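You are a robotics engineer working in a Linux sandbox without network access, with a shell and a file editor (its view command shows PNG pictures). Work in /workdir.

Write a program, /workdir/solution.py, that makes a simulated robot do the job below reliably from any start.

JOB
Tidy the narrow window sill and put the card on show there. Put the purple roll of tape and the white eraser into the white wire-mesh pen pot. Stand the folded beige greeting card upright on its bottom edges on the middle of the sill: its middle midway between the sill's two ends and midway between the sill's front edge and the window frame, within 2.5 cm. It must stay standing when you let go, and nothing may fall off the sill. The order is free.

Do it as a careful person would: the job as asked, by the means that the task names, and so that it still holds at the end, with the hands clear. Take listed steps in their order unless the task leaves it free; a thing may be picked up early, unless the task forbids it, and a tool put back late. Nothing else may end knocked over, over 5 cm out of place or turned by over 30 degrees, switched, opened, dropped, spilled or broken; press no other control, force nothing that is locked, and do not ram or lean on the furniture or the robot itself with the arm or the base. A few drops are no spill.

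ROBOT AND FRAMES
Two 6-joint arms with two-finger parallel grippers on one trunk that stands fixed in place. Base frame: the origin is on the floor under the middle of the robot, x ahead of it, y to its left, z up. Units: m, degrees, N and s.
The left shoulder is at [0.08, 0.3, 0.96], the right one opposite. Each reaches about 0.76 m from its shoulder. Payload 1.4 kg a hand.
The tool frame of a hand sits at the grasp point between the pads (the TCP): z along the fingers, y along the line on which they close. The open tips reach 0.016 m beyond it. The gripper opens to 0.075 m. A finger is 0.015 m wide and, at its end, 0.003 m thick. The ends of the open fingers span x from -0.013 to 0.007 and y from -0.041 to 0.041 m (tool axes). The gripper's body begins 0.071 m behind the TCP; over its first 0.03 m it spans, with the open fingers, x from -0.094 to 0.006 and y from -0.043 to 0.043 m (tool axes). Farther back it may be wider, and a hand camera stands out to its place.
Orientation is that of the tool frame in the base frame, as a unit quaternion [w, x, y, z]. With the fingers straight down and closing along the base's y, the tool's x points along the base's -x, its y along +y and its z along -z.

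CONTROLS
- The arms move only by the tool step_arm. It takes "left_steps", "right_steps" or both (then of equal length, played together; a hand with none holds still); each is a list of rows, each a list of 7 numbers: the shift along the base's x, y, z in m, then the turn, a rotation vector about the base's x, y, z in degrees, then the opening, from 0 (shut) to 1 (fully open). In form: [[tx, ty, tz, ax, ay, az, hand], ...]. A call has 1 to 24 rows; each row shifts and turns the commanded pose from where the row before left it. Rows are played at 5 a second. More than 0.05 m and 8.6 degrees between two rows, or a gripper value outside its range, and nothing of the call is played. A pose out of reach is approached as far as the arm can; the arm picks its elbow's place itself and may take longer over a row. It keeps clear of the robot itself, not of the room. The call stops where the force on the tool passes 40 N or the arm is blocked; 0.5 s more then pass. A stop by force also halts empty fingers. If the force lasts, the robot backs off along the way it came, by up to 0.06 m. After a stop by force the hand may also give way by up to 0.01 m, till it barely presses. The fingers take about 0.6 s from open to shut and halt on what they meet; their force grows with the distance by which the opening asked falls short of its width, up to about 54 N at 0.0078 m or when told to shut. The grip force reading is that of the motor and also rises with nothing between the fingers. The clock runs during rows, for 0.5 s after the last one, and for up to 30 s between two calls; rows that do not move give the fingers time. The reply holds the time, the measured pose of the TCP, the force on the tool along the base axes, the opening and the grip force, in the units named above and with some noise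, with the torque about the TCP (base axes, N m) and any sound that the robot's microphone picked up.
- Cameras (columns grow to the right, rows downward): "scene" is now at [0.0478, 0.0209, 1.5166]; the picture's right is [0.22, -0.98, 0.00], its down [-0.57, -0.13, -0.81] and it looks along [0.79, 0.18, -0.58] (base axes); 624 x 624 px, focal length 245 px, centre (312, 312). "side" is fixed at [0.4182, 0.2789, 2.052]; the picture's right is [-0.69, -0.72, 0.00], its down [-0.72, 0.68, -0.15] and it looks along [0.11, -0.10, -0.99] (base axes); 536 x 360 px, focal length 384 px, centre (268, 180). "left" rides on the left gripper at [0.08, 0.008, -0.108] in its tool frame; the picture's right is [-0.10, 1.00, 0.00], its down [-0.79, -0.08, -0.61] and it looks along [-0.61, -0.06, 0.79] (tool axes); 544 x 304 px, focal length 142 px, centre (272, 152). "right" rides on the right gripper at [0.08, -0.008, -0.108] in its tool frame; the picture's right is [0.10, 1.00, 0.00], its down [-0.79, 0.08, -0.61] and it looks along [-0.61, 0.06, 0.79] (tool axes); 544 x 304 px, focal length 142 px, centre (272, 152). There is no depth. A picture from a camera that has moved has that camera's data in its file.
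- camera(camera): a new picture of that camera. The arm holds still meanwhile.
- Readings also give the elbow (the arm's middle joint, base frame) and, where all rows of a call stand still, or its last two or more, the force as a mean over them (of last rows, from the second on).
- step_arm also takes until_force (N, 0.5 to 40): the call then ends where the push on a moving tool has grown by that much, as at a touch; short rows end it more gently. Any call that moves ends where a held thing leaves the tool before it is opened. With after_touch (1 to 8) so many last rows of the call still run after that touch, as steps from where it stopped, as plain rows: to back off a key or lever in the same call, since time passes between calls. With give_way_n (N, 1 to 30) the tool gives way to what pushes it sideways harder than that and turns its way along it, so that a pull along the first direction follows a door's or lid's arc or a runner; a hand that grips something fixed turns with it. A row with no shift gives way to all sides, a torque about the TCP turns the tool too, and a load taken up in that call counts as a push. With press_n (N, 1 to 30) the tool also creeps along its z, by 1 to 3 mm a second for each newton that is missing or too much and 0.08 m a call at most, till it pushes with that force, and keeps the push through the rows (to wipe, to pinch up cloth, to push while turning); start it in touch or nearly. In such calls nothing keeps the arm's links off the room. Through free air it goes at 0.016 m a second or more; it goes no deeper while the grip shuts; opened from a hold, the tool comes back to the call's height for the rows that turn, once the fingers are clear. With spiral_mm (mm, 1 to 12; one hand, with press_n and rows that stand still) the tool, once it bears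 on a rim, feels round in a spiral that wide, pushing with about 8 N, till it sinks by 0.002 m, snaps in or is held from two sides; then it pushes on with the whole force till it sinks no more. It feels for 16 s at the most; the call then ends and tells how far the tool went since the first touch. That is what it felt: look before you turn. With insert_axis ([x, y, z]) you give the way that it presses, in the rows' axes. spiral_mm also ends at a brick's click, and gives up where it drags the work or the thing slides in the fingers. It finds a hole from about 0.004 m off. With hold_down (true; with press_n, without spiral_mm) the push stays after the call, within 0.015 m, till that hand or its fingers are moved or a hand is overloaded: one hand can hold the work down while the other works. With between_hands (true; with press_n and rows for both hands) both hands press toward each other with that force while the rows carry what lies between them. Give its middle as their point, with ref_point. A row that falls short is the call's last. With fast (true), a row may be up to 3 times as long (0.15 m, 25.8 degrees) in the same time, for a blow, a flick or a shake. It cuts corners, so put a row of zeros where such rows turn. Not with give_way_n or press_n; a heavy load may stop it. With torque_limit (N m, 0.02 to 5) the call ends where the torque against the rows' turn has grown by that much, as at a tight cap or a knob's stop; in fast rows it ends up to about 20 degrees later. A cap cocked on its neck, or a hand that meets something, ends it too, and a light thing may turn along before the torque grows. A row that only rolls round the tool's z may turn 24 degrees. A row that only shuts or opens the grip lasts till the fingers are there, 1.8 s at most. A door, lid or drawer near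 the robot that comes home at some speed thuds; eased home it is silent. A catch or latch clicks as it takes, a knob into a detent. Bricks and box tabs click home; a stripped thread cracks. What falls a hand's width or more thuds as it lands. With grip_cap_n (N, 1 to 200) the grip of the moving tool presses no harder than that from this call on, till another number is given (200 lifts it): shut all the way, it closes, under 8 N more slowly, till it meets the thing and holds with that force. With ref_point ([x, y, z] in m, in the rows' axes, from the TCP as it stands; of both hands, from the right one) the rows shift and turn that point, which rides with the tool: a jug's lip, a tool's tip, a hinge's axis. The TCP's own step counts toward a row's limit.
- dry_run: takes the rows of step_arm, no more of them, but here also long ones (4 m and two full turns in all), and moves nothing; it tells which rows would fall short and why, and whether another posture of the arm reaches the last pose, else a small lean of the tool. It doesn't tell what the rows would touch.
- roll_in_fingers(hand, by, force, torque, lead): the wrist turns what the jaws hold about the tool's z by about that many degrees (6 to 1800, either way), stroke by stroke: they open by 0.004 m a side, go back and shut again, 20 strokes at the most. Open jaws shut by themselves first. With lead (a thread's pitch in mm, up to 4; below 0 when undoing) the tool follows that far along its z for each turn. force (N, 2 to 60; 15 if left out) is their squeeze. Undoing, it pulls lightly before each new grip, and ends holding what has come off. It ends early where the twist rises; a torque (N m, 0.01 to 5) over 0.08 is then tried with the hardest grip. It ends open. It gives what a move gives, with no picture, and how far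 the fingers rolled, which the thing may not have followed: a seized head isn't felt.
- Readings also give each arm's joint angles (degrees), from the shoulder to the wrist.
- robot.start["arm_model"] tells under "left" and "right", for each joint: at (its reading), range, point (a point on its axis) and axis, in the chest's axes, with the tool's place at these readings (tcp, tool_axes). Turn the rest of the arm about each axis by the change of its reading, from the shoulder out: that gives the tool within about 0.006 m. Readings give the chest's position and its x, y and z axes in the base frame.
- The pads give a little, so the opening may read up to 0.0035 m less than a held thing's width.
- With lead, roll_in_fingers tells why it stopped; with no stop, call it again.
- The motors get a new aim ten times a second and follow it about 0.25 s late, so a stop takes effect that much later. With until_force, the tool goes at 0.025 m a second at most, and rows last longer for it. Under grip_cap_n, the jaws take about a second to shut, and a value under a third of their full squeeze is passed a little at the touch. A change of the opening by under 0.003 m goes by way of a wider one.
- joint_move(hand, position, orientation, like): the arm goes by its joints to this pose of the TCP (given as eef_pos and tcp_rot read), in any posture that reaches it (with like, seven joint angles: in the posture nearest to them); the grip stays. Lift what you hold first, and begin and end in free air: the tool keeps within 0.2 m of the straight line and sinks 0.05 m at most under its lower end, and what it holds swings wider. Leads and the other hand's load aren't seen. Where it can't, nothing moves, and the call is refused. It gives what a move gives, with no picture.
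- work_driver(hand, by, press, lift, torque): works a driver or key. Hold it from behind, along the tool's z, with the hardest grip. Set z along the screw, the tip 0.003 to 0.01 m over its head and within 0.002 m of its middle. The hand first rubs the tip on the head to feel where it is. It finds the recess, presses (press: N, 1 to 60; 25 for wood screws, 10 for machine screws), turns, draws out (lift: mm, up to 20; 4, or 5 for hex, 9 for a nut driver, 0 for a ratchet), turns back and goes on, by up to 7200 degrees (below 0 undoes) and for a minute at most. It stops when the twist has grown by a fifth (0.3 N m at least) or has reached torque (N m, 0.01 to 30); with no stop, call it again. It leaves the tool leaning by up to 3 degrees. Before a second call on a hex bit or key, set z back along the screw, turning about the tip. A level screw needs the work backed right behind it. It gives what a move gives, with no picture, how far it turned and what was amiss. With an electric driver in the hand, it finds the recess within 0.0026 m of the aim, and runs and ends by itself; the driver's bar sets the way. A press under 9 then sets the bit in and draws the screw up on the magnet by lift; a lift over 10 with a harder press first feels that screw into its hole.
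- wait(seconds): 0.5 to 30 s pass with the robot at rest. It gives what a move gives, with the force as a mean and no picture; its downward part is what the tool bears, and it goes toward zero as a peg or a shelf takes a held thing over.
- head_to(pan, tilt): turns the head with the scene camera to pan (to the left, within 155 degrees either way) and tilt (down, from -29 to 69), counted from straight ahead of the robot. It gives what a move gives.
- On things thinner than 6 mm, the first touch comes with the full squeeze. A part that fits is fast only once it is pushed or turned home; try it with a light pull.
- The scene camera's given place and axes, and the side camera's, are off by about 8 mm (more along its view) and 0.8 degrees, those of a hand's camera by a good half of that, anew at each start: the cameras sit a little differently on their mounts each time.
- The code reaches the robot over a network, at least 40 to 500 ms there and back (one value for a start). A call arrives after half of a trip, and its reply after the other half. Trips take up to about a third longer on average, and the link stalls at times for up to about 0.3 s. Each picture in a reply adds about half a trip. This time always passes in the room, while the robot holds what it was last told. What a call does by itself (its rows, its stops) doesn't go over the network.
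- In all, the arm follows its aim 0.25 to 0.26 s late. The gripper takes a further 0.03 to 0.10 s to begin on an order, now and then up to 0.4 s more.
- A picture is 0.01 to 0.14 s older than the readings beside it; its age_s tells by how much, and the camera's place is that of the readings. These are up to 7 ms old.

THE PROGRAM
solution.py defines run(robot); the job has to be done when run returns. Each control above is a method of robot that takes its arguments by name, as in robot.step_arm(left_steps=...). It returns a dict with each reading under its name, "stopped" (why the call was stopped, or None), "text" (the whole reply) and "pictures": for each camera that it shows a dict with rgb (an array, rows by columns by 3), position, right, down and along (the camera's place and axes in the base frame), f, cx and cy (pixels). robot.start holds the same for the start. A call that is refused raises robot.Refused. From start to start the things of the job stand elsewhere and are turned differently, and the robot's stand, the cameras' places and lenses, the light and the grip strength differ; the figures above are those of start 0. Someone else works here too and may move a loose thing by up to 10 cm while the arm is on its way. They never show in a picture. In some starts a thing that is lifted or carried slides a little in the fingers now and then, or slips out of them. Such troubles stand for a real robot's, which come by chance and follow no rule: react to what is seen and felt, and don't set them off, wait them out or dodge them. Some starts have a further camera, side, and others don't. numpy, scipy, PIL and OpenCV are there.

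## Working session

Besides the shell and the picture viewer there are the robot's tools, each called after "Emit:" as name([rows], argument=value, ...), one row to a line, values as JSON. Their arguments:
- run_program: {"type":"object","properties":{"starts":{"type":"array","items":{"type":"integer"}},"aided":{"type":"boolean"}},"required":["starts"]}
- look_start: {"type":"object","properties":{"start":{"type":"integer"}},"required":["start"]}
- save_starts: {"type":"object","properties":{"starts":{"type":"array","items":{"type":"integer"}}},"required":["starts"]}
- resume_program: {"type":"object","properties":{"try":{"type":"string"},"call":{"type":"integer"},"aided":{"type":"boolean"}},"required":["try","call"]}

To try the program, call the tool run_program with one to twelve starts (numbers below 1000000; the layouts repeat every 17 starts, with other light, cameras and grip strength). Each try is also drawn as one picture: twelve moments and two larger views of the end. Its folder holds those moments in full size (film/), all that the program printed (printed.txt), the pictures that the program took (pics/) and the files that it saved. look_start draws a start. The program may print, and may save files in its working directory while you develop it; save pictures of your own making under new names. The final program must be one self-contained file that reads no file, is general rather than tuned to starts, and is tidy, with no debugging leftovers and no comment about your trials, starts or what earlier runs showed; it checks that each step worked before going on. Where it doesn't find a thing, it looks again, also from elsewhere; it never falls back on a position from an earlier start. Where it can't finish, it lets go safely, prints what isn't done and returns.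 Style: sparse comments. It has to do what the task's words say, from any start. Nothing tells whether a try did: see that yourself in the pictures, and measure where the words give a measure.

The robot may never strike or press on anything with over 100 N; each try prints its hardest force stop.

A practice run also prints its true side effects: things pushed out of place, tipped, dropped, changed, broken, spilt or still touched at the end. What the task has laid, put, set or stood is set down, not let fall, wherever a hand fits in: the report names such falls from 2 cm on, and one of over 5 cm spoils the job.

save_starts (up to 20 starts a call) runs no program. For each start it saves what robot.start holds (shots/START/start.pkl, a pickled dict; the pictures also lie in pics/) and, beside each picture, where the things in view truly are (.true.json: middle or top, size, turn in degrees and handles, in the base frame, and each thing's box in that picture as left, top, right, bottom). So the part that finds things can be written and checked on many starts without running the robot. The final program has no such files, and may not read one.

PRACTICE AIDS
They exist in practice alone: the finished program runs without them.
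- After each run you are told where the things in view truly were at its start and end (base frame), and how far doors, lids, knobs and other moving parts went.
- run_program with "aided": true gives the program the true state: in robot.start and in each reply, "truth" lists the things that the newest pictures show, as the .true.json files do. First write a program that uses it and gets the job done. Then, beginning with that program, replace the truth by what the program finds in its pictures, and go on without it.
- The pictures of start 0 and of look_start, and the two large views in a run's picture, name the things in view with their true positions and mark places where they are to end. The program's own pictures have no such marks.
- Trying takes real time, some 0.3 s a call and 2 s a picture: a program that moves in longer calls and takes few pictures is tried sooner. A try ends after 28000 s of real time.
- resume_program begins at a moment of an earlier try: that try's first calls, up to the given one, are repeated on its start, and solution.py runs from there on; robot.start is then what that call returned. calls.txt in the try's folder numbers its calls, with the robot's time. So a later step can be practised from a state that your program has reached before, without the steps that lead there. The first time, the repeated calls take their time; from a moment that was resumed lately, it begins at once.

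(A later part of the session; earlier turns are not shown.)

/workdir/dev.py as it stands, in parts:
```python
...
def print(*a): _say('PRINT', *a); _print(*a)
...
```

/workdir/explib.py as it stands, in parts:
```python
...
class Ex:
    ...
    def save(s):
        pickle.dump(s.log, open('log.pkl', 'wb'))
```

Emit:
run_program(starts=[5012,5013,5014,5015,5016,5017,5018,5019,5020,5021,5022,5023])

```text
start 5012: the program ran to its end; ended at 219 s after 102 calls; force stops 0; side effects: none; picture: runs/018_start5012/film.png
truly, at the start (base frame, m): washi tape roll middle [0.582, -0.123, 0.96], turned -23.0 degrees; pen pot middle [0.562, 0.223, 0.999], turned -64.0 degrees; eraser middle [0.557, 0.038, 0.956], turned 115.0 degrees; greeting card middle [0.519, -0.473, 1.024], turned 90.0 degrees; window sill top [0.55, 0.0, 0.95], turned -90.0 degrees; rubber stamp middle [0.55, 0.343, 0.989], turned 90.0 degrees
truly, at the end (base frame, m): washi tape roll middle [0.556, 0.225, 0.964], turned -13.0 degrees; pen pot middle [0.562, 0.223, 0.999], turned -64.0 degrees; eraser middle [0.563, 0.228, 0.98], turned 176.0 degrees; greeting card middle [0.552, 0.001, 1.024], turned 91.0 degrees; window sill top [0.55, 0.0, 0.95], turned -90.0 degrees; rubber stamp middle [0.55, 0.343, 0.989], turned 90.0 degrees
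truly, parts that move: window handle turns from 0 (shut) to 90 (open) degrees: 0 at the start, 0 to 0 on the way, 0 at the end

start 5013: the program ran to its end; ended at 124 s after 69 calls; force stops 0; side effects: none; picture: runs/018_start5013/film.png
truly, at the start (base frame, m): washi tape roll middle [0.606, 0.146, 0.96], turned -79.0 degrees; pen pot middle [0.529, 0.435, 0.999], turned -35.0 degrees; eraser middle [0.503, 0.221, 0.956], turned -94.0 degrees; greeting card middle [0.566, -0.14, 1.024], turned 90.0 degrees; window sill top [0.55, 0.0, 0.95], turned -90.0 degrees; rubber stamp middle [0.55, 0.535, 0.989], turned 90.0 degrees
truly, at the end (base frame, m): washi tape roll middle [0.528, 0.441, 0.964], turned -67.0 degrees; pen pot middle [0.529, 0.435, 0.999], turned -35.0 degrees; eraser middle [0.522, 0.447, 0.987], turned -43.0 degrees; greeting card middle [0.554, 0.0, 1.024], turned 91.0 degrees; window sill top [0.55, 0.0, 0.95], turned -90.0 degrees; rubber stamp middle [0.55, 0.535, 0.989], turned 90.0 degrees
truly, parts that move: window handle turns from 0 (shut) to 90 (open) degrees: 0 at the start, 0 to 0 on the way, 0 at the end

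start 5014: the program ran to its end; ended at 129 s after 65 calls; force stops 0; side effects: none; picture: runs/018_start5014/film.png
truly, at the start (base frame, m): washi tape roll middle [0.575, 0.085, 0.96], turned -127.0 degrees; pen pot middle [0.581, 0.432, 0.999], turned 35.0 degrees; eraser middle [0.602, 0.285, 0.956], turned 101.0 degrees; greeting card middle [0.603, -0.078, 1.024], turned 90.0 degrees; window sill top [0.6, 0.1, 0.95], turned -90.0 degrees; rubber stamp middle [0.6, 0.554, 0.989], turned 90.0 degrees
truly, at the end (base frame, m): washi tape roll middle [0.579, 0.43, 0.964], turned -127.0 degrees; pen pot middle [0.581, 0.432, 0.999], turned 36.0 degrees; eraser middle [0.585, 0.432, 0.98], turned 89.0 degrees; greeting card middle [0.6, 0.102, 1.024], turned 91.0 degrees; window sill top [0.6, 0.1, 0.95], turned -90.0 degrees; rubber stamp middle [0.6, 0.554, 0.989], turned 90.0 degrees
truly, parts that move: window handle turns from 0 (shut) to 90 (open) degrees: 0 at the start, 0 to 0 on the way, 0 at the end

start 5015: the program ran to its end; ended at 149 s after 76 calls; force stops 0; side effects: none; picture: runs/018_start5015/film.png
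truly, at the start (base frame, m): washi tape roll middle [0.638, 0.103, 0.96], turned 34.0 degrees; pen pot middle [0.58, 0.496, 0.999], turned 178.0 degrees; eraser middle [0.648, 0.334, 0.956], turned -178.0 degrees; greeting card middle [0.628, -0.104, 1.024], turned 90.0 degrees; window sill top [0.6, 0.05, 0.95], turned -90.0 degrees; rubber stamp middle [0.6, 0.629, 0.989], turned 90.0 degrees
truly, at the end (base frame, m): washi tape roll middle [0.59, 0.496, 0.964], turned 35.0 degrees; pen pot middle [0.58, 0.496, 0.999], turned 178.0 degrees; eraser middle [0.574, 0.493, 0.987], turned -169.0 degrees; greeting card middle [0.603, 0.047, 1.024], turned 91.0 degrees; window sill top [0.6, 0.05, 0.95], turned -90.0 degrees; rubber stamp middle [0.6, 0.629, 0.989], turned 90.0 degrees
truly, parts that move: window handle turns from 0 (shut) to 90 (open) degrees: 0 at the start, 0 to 0 on the way, 0 at the end

start 5016: the program ran to its end; ended at 126 s after 63 calls; force stops 0; side effects: none; picture: runs/018_start5016/film.png
truly, at the start (base frame, m): washi tape roll middle [0.594, 0.036, 0.96], turned 81.0 degrees; pen pot middle [0.572, 0.345, 0.999], turned -133.0 degrees; eraser middle [0.574, 0.187, 0.956], turned -118.0 degrees; greeting card middle [0.518, -0.148, 1.024], turned 90.0 degrees; window sill top [0.55, 0.05, 0.95], turned -90.0 degrees; rubber stamp middle [0.55, 0.488, 0.989], turned 90.0 degrees
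truly, at the end (base frame, m): washi tape roll middle [0.568, 0.347, 0.964], turned 94.0 degrees; pen pot middle [0.572, 0.345, 0.999], turned -133.0 degrees; eraser middle [0.574, 0.345, 0.98], turned 180.0 degrees; greeting card middle [0.553, 0.05, 1.024], turned 91.0 degrees; window sill top [0.55, 0.05, 0.95], turned -90.0 degrees; rubber stamp middle [0.55, 0.488, 0.989], turned 90.0 degrees
truly, parts that move: window handle turns from 0 (shut) to 90 (open) degrees: 0 at the start, 0 to 0 on the way, 0 at the end

start 5017: the program ran to its end; ended at 136 s after 68 calls; force stops 0; side effects: none; picture: runs/018_start5017/film.png
truly, at the start (base frame, m): washi tape roll middle [0.574, 0.05, 0.96], turned -12.0 degrees; pen pot middle [0.559, 0.389, 0.999], turned 174.0 degrees; eraser middle [0.579, 0.135, 0.956], turned -18.0 degrees; greeting card middle [0.562, -0.241, 1.024], turned 90.0 degrees; window sill top [0.55, 0.05, 0.95], turned -90.0 degrees; rubber stamp middle [0.55, 0.501, 0.989], turned 90.0 degrees
truly, at the end (base frame, m): washi tape roll middle [0.559, 0.391, 0.964], turned -12.0 degrees; pen pot middle [0.559, 0.389, 0.999], turned 174.0 degrees; eraser middle [0.56, 0.387, 0.98], turned -1.0 degrees; greeting card middle [0.55, 0.051, 1.024], turned 90.0 degrees; window sill top [0.55, 0.05, 0.95], turned -90.0 degrees; rubber stamp middle [0.55, 0.501, 0.989], turned 90.0 degrees
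truly, parts that move: window handle turns from 0 (shut) to 90 (open) degrees: 0 at the start, 0 to 0 on the way, 0 at the end

start 5018: the program ran to its end; ended at 118 s after 64 calls; force stops 0; side effects: none; picture: runs/018_start5018/film.png
truly, at the start (base frame, m): washi tape roll middle [0.559, 0.003, 0.96], turned -5.0 degrees; pen pot middle [0.591, 0.338, 0.999], turned -22.0 degrees; eraser middle [0.594, 0.217, 0.956], turned 139.0 degrees; greeting card middle [0.567, -0.171, 1.024], turned 90.0 degrees; window sill top [0.55, 0.05, 0.95], turned -90.0 degrees; rubber stamp middle [0.55, 0.509, 0.989], turned 90.0 degrees
truly, at the end (base frame, m): washi tape roll middle [0.592, 0.343, 0.964], turned -4.0 degrees; pen pot middle [0.591, 0.338, 0.999], turned -22.0 degrees; eraser middle [0.591, 0.332, 0.983], turned 83.0 degrees; greeting card middle [0.549, 0.05, 1.024], turned 90.0 degrees; window sill top [0.55, 0.05, 0.95], turned -90.0 degrees; rubber stamp middle [0.55, 0.509, 0.989], turned 90.0 degrees
truly, parts that move: window handle turns from 0 (shut) to 90 (open) degrees: 0 at the start, 0 to 0 on the way, 0 at the end

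start 5019: the program ran to its end; ended at 133 s after 73 calls; force stops 0; side effects: none; picture: runs/018_start5019/film.png
truly, at the start (base frame, m): washi tape roll middle [0.498, -0.022, 0.96], turned -74.0 degrees; pen pot middle [0.484, 0.235, 0.999], turned -176.0 degrees; eraser middle [0.51, 0.074, 0.956], turned -173.0 degrees; greeting card middle [0.521, -0.26, 1.024], turned 90.0 degrees; window sill top [0.5, 0.0, 0.95], turned -90.0 degrees; rubber stamp middle [0.5, 0.36, 0.989], turned 90.0 degrees
truly, at the end (base frame, m): washi tape roll middle [0.49, 0.237, 0.964], turned -75.0 degrees; pen pot middle [0.484, 0.235, 0.999], turned -176.0 degrees; eraser middle [0.482, 0.235, 0.98], turned 180.0 degrees; greeting card middle [0.502, -0.003, 1.024], turned 90.0 degrees; window sill top [0.5, 0.0, 0.95], turned -90.0 degrees; rubber stamp middle [0.5, 0.36, 0.989], turned 90.0 degrees
truly, parts that move: window handle turns from 0 (shut) to 90 (open) degrees: 0 at the start, 0 to 0 on the way, 0 at the end

start 5020: the program ran to its end; ended at 137 s after 69 calls; force stops 0; side effects: none; picture: runs/018_start5020/film.png
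truly, at the start (base frame, m): washi tape roll middle [0.542, 0.166, 0.96], turned -50.0 degrees; pen pot middle [0.563, 0.511, 0.999], turned -165.0 degrees; eraser middle [0.607, 0.306, 0.956], turned 124.0 degrees; greeting card middle [0.532, 0.022, 1.024], turned 90.0 degrees; window sill top [0.55, 0.1, 0.95], turned -90.0 degrees; rubber stamp middle [0.55, 0.661, 0.989], turned 90.0 degrees
truly, at the end (base frame, m): washi tape roll middle [0.562, 0.513, 0.964], turned -50.0 degrees; pen pot middle [0.563, 0.511, 0.999], turned -165.0 degrees; eraser middle [0.562, 0.513, 0.98], turned -173.0 degrees; greeting card middle [0.555, 0.097, 1.024], turned 90.0 degrees; window sill top [0.55, 0.1, 0.95], turned -90.0 degrees; rubber stamp middle [0.55, 0.661, 0.989], turned 90.0 degrees
truly, parts that move: window handle turns from 0 (shut) to 90 (open) degrees: 0 at the start, 0 to 0 on the way, 0 at the end

start 5021: the program ran to its end; ended at 120 s after 68 calls; force stops 0; side effects: none; picture: runs/018_start5021/film.png
truly, at the start (base frame, m): washi tape roll middle [0.614, 0.164, 0.96], turned 105.0 degrees; pen pot middle [0.594, 0.352, 0.999], turned 137.0 degrees; eraser middle [0.533, 0.249, 0.956], turned -176.0 degrees; greeting card middle [0.568, -0.159, 1.024], turned 90.0 degrees; window sill top [0.55, 0.0, 0.95], turned -90.0 degrees; rubber stamp middle [0.55, 0.544, 0.989], turned 90.0 degrees
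truly, at the end (base frame, m): washi tape roll middle [0.594, 0.353, 0.964], turned 104.0 degrees; pen pot middle [0.594, 0.352, 0.999], turned 137.0 degrees; eraser middle [0.592, 0.353, 0.98], turned 179.0 degrees; greeting card middle [0.55, -0.001, 1.024], turned 91.0 degrees; window sill top [0.55, 0.0, 0.95], turned -90.0 degrees; rubber stamp middle [0.55, 0.544, 0.989], turned 90.0 degrees
truly, parts that move: window handle turns from 0 (shut) to 90 (open) degrees: 0 at the start, 0 to 0 on the way, 0 at the end

start 5022: the program ran to its end; ended at 131 s after 72 calls; force stops 0; side effects: none; picture: runs/018_start5022/film.png
truly, at the start (base frame, m): washi tape roll middle [0.489, 0.203, 0.96], turned 114.0 degrees; pen pot middle [0.53, 0.408, 0.999], turned 2.0 degrees; eraser middle [0.541, 0.257, 0.956], turned -88.0 degrees; greeting card middle [0.489, -0.215, 1.024], turned 90.0 degrees; window sill top [0.5, 0.05, 0.95], turned -90.0 degrees; rubber stamp middle [0.5, 0.597, 0.989], turned 90.0 degrees
truly, at the end (base frame, m): washi tape roll middle [0.526, 0.407, 0.964], turned 113.0 degrees; pen pot middle [0.53, 0.408, 0.999], turned 2.0 degrees; eraser middle [0.522, 0.408, 0.98], turned -90.0 degrees; greeting card middle [0.5, 0.048, 1.024], turned 91.0 degrees; window sill top [0.5, 0.05, 0.95], turned -90.0 degrees; rubber stamp middle [0.5, 0.597, 0.989], turned 90.0 degrees
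truly, parts that move: window handle turns from 0 (shut) to 90 (open) degrees: 0 at the start, 0 to 0 on the way, 0 at the end

start 5023: the program ran to its end; ended at 155 s after 70 calls; force stops 0; side effects: none; picture: runs/018_start5023/film.png
truly, at the start (base frame, m): washi tape roll middle [0.571, 0.18, 0.96], turned 81.0 degrees; pen pot middle [0.626, 0.535, 0.999], turned -33.0 degrees; eraser middle [0.607, 0.261, 0.956], turned -66.0 degrees; greeting card middle [0.59, -0.134, 1.024], turned 90.0 degrees; window sill top [0.6, 0.1, 0.95], turned -90.0 degrees; rubber stamp middle [0.6, 0.691, 0.989], turned 90.0 degrees
truly, at the end (base frame, m): washi tape roll middle [0.625, 0.537, 0.964], turned 104.0 degrees; pen pot middle [0.626, 0.535, 0.999], turned -33.0 degrees; eraser middle [0.627, 0.535, 0.98], turned 21.0 degrees; greeting card middle [0.603, 0.101, 1.024], turned 90.0 degrees; window sill top [0.6, 0.1, 0.95], turned -90.0 degrees
truly, parts that move: window handle turns from 0 (shut) to 90 (open) degrees: 0 at the start, 0 to 0 on the way, 0 at the end
```

Emit:
run_program(starts=[5024,5025,5026,5027,5028,5029,5030,61234,172839,350001,777777,912345])

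```text
start 5024: the program ran to its end; ended at 134 s after 64 calls; force stops 0; side effects: none; picture: runs/019_start5024/film.png
truly, at the start (base frame, m): washi tape roll middle [0.608, 0.226, 0.96], turned -130.0 degrees; pen pot middle [0.586, 0.399, 0.999], turned 177.0 degrees; eraser middle [0.576, 0.312, 0.956], turned 120.0 degrees; greeting card middle [0.533, -0.13, 1.024], turned 90.0 degrees; window sill top [0.55, 0.05, 0.95], turned -90.0 degrees; rubber stamp middle [0.55, 0.616, 0.989], turned 90.0 degrees
truly, at the end (base frame, m): washi tape roll middle [0.59, 0.4, 0.964], turned -129.0 degrees; pen pot middle [0.586, 0.399, 0.999], turned 177.0 degrees; eraser middle [0.59, 0.4, 0.98], turned 91.0 degrees; greeting card middle [0.55, 0.051, 1.024], turned 90.0 degrees; window sill top [0.55, 0.05, 0.95], turned -90.0 degrees; rubber stamp middle [0.55, 0.616, 0.989], turned 90.0 degrees
truly, parts that move: window handle turns from 0 (shut) to 90 (open) degrees: 0 at the start, 0 to 0 on the way, 0 at the end

start 5025: the program ran to its end; ended at 129 s after 71 calls; force stops 0; side effects: none; picture: runs/019_start5025/film.png
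truly, at the start (base frame, m): washi tape roll middle [0.498, 0.217, 0.96], turned -152.0 degrees; pen pot middle [0.497, 0.529, 0.999], turned -153.0 degrees; eraser middle [0.478, 0.43, 0.956], turned -119.0 degrees; greeting card middle [0.468, -0.108, 1.024], turned 90.0 degrees; window sill top [0.5, 0.1, 0.95], turned -90.0 degrees
truly, at the end (base frame, m): washi tape roll middle [0.508, 0.536, 0.964], turned -166.0 degrees; pen pot middle [0.497, 0.529, 0.999], turned -153.0 degrees; eraser middle [0.496, 0.524, 0.98], turned -146.0 degrees; greeting card middle [0.501, 0.103, 1.024], turned 91.0 degrees; window sill top [0.5, 0.1, 0.95], turned -90.0 degrees; rubber stamp middle [0.5, 0.697, 0.989], turned 90.0 degrees
truly, parts that move: window handle turns from 0 (shut) to 90 (open) degrees: 0 at the start, 0 to 0 on the way, 0 at the end

start 5026: the program ran to its end; ended at 132 s after 63 calls; force stops 0; side effects: none; picture: runs/019_start5026/film.png
truly, at the start (base frame, m): washi tape roll middle [0.659, 0.058, 0.96], turned 74.0 degrees; pen pot middle [0.625, 0.383, 0.999], turned 80.0 degrees; eraser middle [0.579, 0.185, 0.956], turned -165.0 degrees; greeting card middle [0.572, -0.074, 1.024], turned 90.0 degrees; window sill top [0.6, 0.05, 0.95], turned -90.0 degrees; rubber stamp middle [0.6, 0.505, 0.989], turned 90.0 degrees
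truly, at the end (base frame, m): washi tape roll middle [0.619, 0.382, 0.976], turned 84.0 degrees; pen pot middle [0.623, 0.381, 0.999], turned 80.0 degrees; eraser middle [0.622, 0.378, 0.96], turned -168.0 degrees; greeting card middle [0.6, 0.048, 1.024], turned 91.0 degrees; window sill top [0.6, 0.05, 0.95], turned -90.0 degrees; rubber stamp middle [0.6, 0.505, 0.989], turned 90.0 degrees
truly, parts that move: window handle turns from 0 (shut) to 90 (open) degrees: 0 at the start, 0 to 0 on the way, 0 at the end

start 5027: the program ran to its end; ended at 128 s after 66 calls; force stops 0; side effects: none; picture: runs/019_start5027/film.png
truly, at the start (base frame, m): washi tape roll middle [0.52, 0.108, 0.96], turned -155.0 degrees; pen pot middle [0.576, 0.35, 0.999], turned -127.0 degrees; eraser middle [0.536, 0.243, 0.956], turned -118.0 degrees; greeting card middle [0.571, -0.141, 1.024], turned 90.0 degrees; window sill top [0.55, 0.0, 0.95], turned -90.0 degrees; rubber stamp middle [0.55, 0.542, 0.989], turned 90.0 degrees
truly, at the end (base frame, m): washi tape roll middle [0.577, 0.351, 0.964], turned -154.0 degrees; pen pot middle [0.576, 0.35, 0.999], turned -127.0 degrees; eraser middle [0.576, 0.35, 0.98], turned -178.0 degrees; greeting card middle [0.551, 0.002, 1.024], turned 91.0 degrees; window sill top [0.55, 0.0, 0.95], turned -90.0 degrees; rubber stamp middle [0.55, 0.542, 0.989], turned 90.0 degrees
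truly, parts that move: window handle turns from 0 (shut) to 90 (open) degrees: 0 at the start, 0 to 0 on the way, 0 at the end

start 5028: the program ran to its end; ended at 153 s after 77 calls; force stops 0; side effects: none; picture: runs/019_start5028/film.png
truly, at the start (base frame, m): washi tape roll middle [0.571, 0.143, 0.96], turned -92.0 degrees; pen pot middle [0.557, 0.383, 0.999], turned -67.0 degrees; eraser middle [0.574, 0.206, 0.956], turned -166.0 degrees; greeting card middle [0.559, -0.224, 1.024], turned 90.0 degrees; window sill top [0.55, 0.05, 0.95], turned -90.0 degrees; rubber stamp middle [0.55, 0.548, 0.989], turned 90.0 degrees
truly, at the end (base frame, m): washi tape roll middle [0.555, 0.384, 0.964], turned -111.0 degrees; pen pot middle [0.557, 0.383, 0.999], turned -66.0 degrees; eraser middle [0.558, 0.383, 0.98], turned -176.0 degrees; greeting card middle [0.553, 0.044, 1.024], turned 91.0 degrees; window sill top [0.55, 0.05, 0.95], turned -90.0 degrees; rubber stamp middle [0.55, 0.548, 0.989], turned 90.0 degrees
truly, parts that move: window handle turns from 0 (shut) to 90 (open) degrees: 0 at the start, 0 to 0 on the way, 0 at the end

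start 5029: the program ran to its end; ended at 222 s after 114 calls; force stops 0; side effects: none; picture: runs/019_start5029/film.png
truly, at the start (base frame, m): washi tape roll middle [0.582, -0.123, 0.96], turned -23.0 degrees; pen pot middle [0.562, 0.223, 0.999], turned -64.0 degrees; eraser middle [0.557, 0.038, 0.956], turned 115.0 degrees; greeting card middle [0.519, -0.473, 1.024], turned 90.0 degrees; window sill top [0.55, 0.0, 0.95], turned -90.0 degrees; rubber stamp middle [0.55, 0.343, 0.989], turned 90.0 degrees
truly, at the end (base frame, m): washi tape roll middle [0.559, 0.224, 0.964], turned -13.0 degrees; pen pot middle [0.562, 0.223, 0.999], turned -64.0 degrees; eraser middle [0.564, 0.225, 0.98], turned -180.0 degrees; greeting card middle [0.55, 0.004, 1.024], turned 90.0 degrees; window sill top [0.55, 0.0, 0.95], turned -90.0 degrees; rubber stamp middle [0.55, 0.343, 0.989], turned 90.0 degrees
truly, parts that move: window handle turns from 0 (shut) to 90 (open) degrees: 0 at the start, 0 to 0 on the way, 0 at the end

start 5030: the program ran to its end; ended at 130 s after 66 calls; force stops 0; side effects: none; picture: runs/019_start5030/film.png
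truly, at the start (base frame, m): washi tape roll middle [0.606, 0.146, 0.96], turned -79.0 degrees; pen pot middle [0.529, 0.435, 0.999], turned -35.0 degrees; eraser middle [0.503, 0.221, 0.956], turned -94.0 degrees; greeting card middle [0.566, -0.14, 1.024], turned 90.0 degrees; window sill top [0.55, 0.0, 0.95], turned -90.0 degrees; rubber stamp middle [0.55, 0.535, 0.989], turned 90.0 degrees
truly, at the end (base frame, m): washi tape roll middle [0.528, 0.436, 0.964], turned -78.0 degrees; pen pot middle [0.529, 0.435, 0.999], turned -35.0 degrees; eraser middle [0.529, 0.436, 0.98], turned 10.0 degrees; greeting card middle [0.551, 0.003, 1.024], turned 91.0 degrees; window sill top [0.55, 0.0, 0.95], turned -90.0 degrees; rubber stamp middle [0.55, 0.535, 0.989], turned 90.0 degrees
truly, parts that move: window handle turns from 0 (shut) to 90 (open) degrees: 0 at the start, 0 to 0 on the way, 0 at the end

start 61234: the program ran to its end; ended at 137 s after 72 calls; force stops 0; side effects: none; picture: runs/019_start61234/film.png
truly, at the start (base frame, m): washi tape roll middle [0.638, 0.103, 0.96], turned 34.0 degrees; pen pot middle [0.58, 0.496, 0.999], turned 178.0 degrees; eraser middle [0.648, 0.334, 0.956], turned -178.0 degrees; greeting card middle [0.628, -0.104, 1.024], turned 90.0 degrees; window sill top [0.6, 0.05, 0.95], turned -90.0 degrees; rubber stamp middle [0.6, 0.629, 0.989], turned 90.0 degrees
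truly, at the end (base frame, m): washi tape roll middle [0.581, 0.498, 0.964], turned 30.0 degrees; pen pot middle [0.58, 0.496, 0.999], turned 178.0 degrees; eraser middle [0.583, 0.498, 0.98], turned 170.0 degrees; greeting card middle [0.599, 0.053, 1.024], turned 90.0 degrees; window sill top [0.6, 0.05, 0.95], turned -90.0 degrees; rubber stamp middle [0.6, 0.629, 0.989], turned 90.0 degrees
truly, parts that move: window handle turns from 0 (shut) to 90 (open) degrees: 0 at the start, 0 to 0 on the way, 0 at the end

start 172839: the program ran to its end; ended at 131 s after 72 calls; force stops 0; side effects: none; picture: runs/019_start172839/film.png
truly, at the start (base frame, m): washi tape roll middle [0.638, 0.103, 0.96], turned 34.0 degrees; pen pot middle [0.58, 0.496, 0.999], turned 178.0 degrees; eraser middle [0.648, 0.334, 0.956], turned -178.0 degrees; greeting card middle [0.628, -0.104, 1.024], turned 90.0 degrees; window sill top [0.6, 0.05, 0.95], turned -90.0 degrees; rubber stamp middle [0.6, 0.629, 0.989], turned 90.0 degrees
truly, at the end (base frame, m): washi tape roll middle [0.582, 0.496, 0.964], turned 33.0 degrees; pen pot middle [0.58, 0.496, 0.999], turned 178.0 degrees; eraser middle [0.581, 0.495, 0.98], turned -180.0 degrees; greeting card middle [0.604, 0.05, 1.024], turned 90.0 degrees; window sill top [0.6, 0.05, 0.95], turned -90.0 degrees; rubber stamp middle [0.6, 0.629, 0.989], turned 90.0 degrees
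truly, parts that move: window handle turns from 0 (shut) to 90 (open) degrees: 0 at the start, 0 to 0 on the way, 0 at the end

start 350001: the program ran to its end; ended at 138 s after 74 calls; force stops 0; side effects: none; picture: runs/019_start350001/film.png
truly, at the start (base frame, m): washi tape roll middle [0.542, 0.166, 0.96], turned -50.0 degrees; pen pot middle [0.563, 0.511, 0.999], turned -165.0 degrees; eraser middle [0.607, 0.306, 0.956], turned 124.0 degrees; greeting card middle [0.532, 0.022, 1.024], turned 90.0 degrees; window sill top [0.55, 0.1, 0.95], turned -90.0 degrees; rubber stamp middle [0.55, 0.661, 0.989], turned 90.0 degrees
truly, at the end (base frame, m): washi tape roll middle [0.552, 0.509, 0.964], turned -43.0 degrees; pen pot middle [0.563, 0.511, 0.999], turned -165.0 degrees; eraser middle [0.566, 0.507, 0.987], turned 177.0 degrees; greeting card middle [0.553, 0.095, 1.024], turned 90.0 degrees; window sill top [0.55, 0.1, 0.95], turned -90.0 degrees; rubber stamp middle [0.55, 0.661, 0.989], turned 90.0 degrees
truly, parts that move: window handle turns from 0 (shut) to 90 (open) degrees: 0 at the start, 0 to 0 on the way, 0 at the end

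start 777777: the program ran to its end; ended at 131 s after 71 calls; force stops 0; side effects: none; picture: runs/019_start777777/film.png
truly, at the start (base frame, m): washi tape roll middle [0.498, 0.217, 0.96], turned -152.0 degrees; pen pot middle [0.497, 0.529, 0.999], turned -153.0 degrees; eraser middle [0.478, 0.43, 0.956], turned -119.0 degrees; greeting card middle [0.468, -0.108, 1.024], turned 90.0 degrees; window sill top [0.5, 0.1, 0.95], turned -90.0 degrees
truly, at the end (base frame, m): washi tape roll middle [0.498, 0.528, 0.964], turned -153.0 degrees; pen pot middle [0.496, 0.529, 0.999], turned -153.0 degrees; eraser middle [0.495, 0.518, 0.983], turned 69.0 degrees; greeting card middle [0.506, 0.096, 1.024], turned 91.0 degrees; window sill top [0.5, 0.1, 0.95], turned -90.0 degrees; rubber stamp middle [0.5, 0.697, 0.989], turned 90.0 degrees
truly, parts that move: window handle turns from 0 (shut) to 90 (open) degrees: 0 at the start, 0 to 0 on the way, 0 at the end

start 912345: the program ran to its end; ended at 136 s after 62 calls; force stops 0; side effects: none; picture: runs/019_start912345/film.png
truly, at the start (base frame, m): washi tape roll middle [0.614, 0.164, 0.96], turned 105.0 degrees; pen pot middle [0.594, 0.352, 0.999], turned 137.0 degrees; eraser middle [0.533, 0.249, 0.956], turned -176.0 degrees; greeting card middle [0.568, -0.159, 1.024], turned 90.0 degrees; window sill top [0.55, 0.0, 0.95], turned -90.0 degrees; rubber stamp middle [0.55, 0.544, 0.989], turned 90.0 degrees
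truly, at the end (base frame, m): washi tape roll middle [0.595, 0.353, 0.964], turned 108.0 degrees; pen pot middle [0.594, 0.352, 0.999], turned 137.0 degrees; eraser middle [0.593, 0.35, 0.98], turned -177.0 degrees; greeting card middle [0.55, 0.001, 1.024], turned 91.0 degrees; window sill top [0.55, 0.0, 0.95], turned -90.0 degrees; rubber stamp middle [0.55, 0.544, 0.989], turned 90.0 degrees
truly, parts that move: window handle turns from 0 (shut) to 90 (open) degrees: 0 at the start, 0 to 0 on the way, 0 at the end
```

```bash
cd /workdir && wc -c runs/018_*/printed.txt | tail -1 && ls runs/018_start5013/pics | grep png | tr '\n' ' ' && python3 - <<'E'
from PIL import Image
import glob
fs=sorted(glob.glob('runs/018_start5013/pics/*_left.png'))
sc=sorted(glob.glob('runs/018_start5013/pics/*_scene.png'))
print(len(fs),sc[-1])
ims=[Image.open(f).convert('RGB') for f in fs[-6:-2]]
W=Image.new('RGB',(1088,608+330))
for i,im in enumerate(ims): W.paste(im,(544*(i%2),304*(i//2)))
s=Image.open(sc[-1]).convert('RGB');W.paste(s.crop((30,240,392,350)).resize((1086,330),Image.LANCZOS),(0,608))
W.save('v/end5013.png')
E
```

```text
0 total
000_left.png 000_right.png 000_scene.png 000_side.png 005_scene.png 009_left.png 012_left.png 014_left.png 024_left.png 027_left.png 032_left.png 035_left.png 037_left.png 047_left.png 049_left.png 054_left.png 057_left.png 059_left.png 063_left.png 077_left.png 088_scene.png 16 runs/018_start5013/pics/088_scene.png
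```

View /workdir/v/end5013.png

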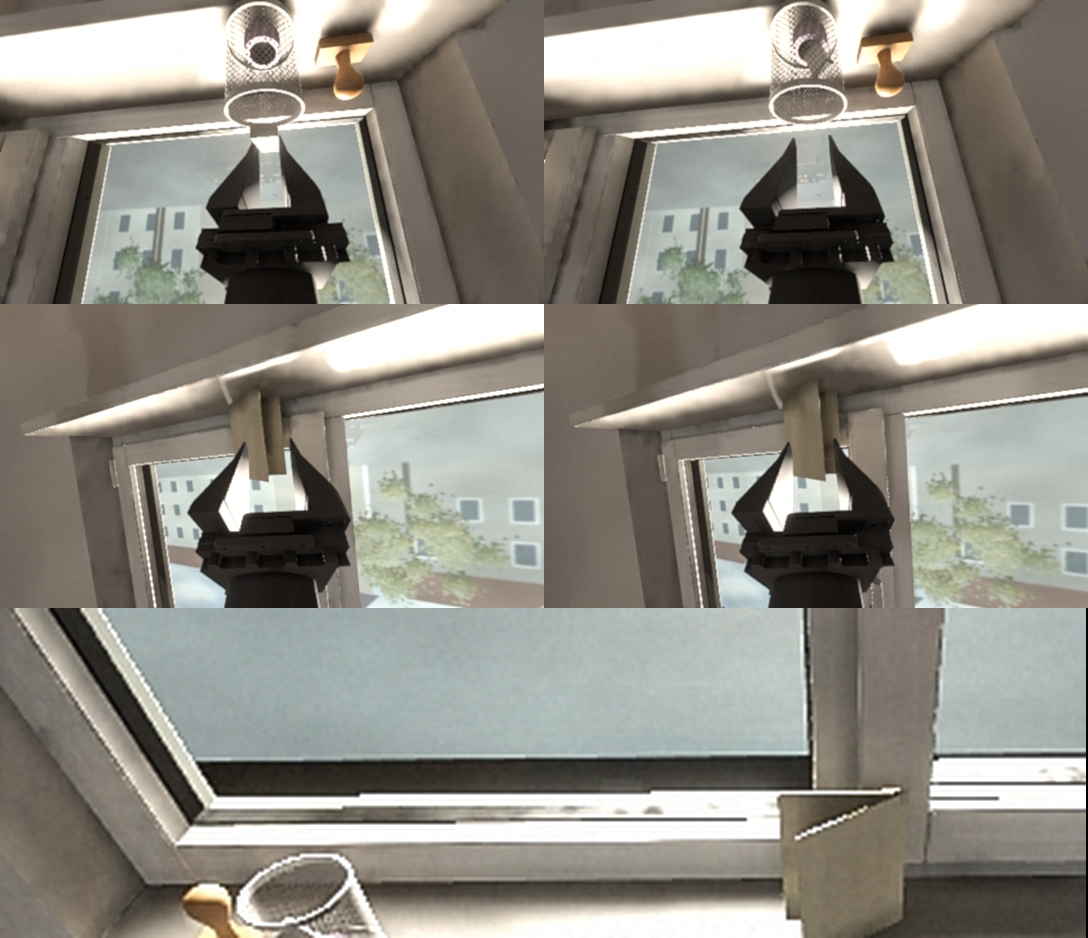

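```bash
cd /workdir && md5sum solution.py runs/01[89]_*/solution.py | cut -d' ' -f1 | sort | uniq -c && cat runs/01[89]_*/printed.txt | wc -c && python3 -c "print(len({s%17 for s in [*range(5012,5031),61234,172839,350001,777777,912345]}), 'layouts')" && tail -40 solution.py
```

```text
     25 b45ffcaa1795f15587c24906bd4e0f57
0
17 layouts
        return left

    def next_thing(self):
        """The small things first, the one with room round it before the other; each gets its turn."""
        def rank(thing):
            room = max(Grasp(self.room, arm.root, thing).room for arm in self.arms) if thing in self.places else 0.009
            return self.tries[thing] // 3 + (thing is CARD) * 0.6 + np.clip(0.01 - room, 0, 0.01) * 80

        return min((thing for thing in self.undone() if self.tries[thing] < MOST_TRIES), key=rank, default=None)

    def attempt(self, thing):
        self.tries[thing] += 1
        for needed in (thing,) if thing is CARD else (POT, thing):
            if needed not in self.places:
                self.search(needed)
        if thing is CARD:
            self.stand_card()
        else:
            self.put_in_pot(thing)
        if self.tries[CARD] or not self.next_thing():
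            self.survey()

    def work(self):
        self.survey()
        while thing := self.next_thing():
            try:
                self.attempt(thing)
            except Stuck as trouble:
                self.recover(trouble)


def run(robot):
    job = Job(robot)
    try:
        job.work()
    except Stuck as trouble:
        print(trouble)
        job.withdraw()
    for thing in job.undone():
        print(f'Not done: the {thing.name} is not in its place.')
```

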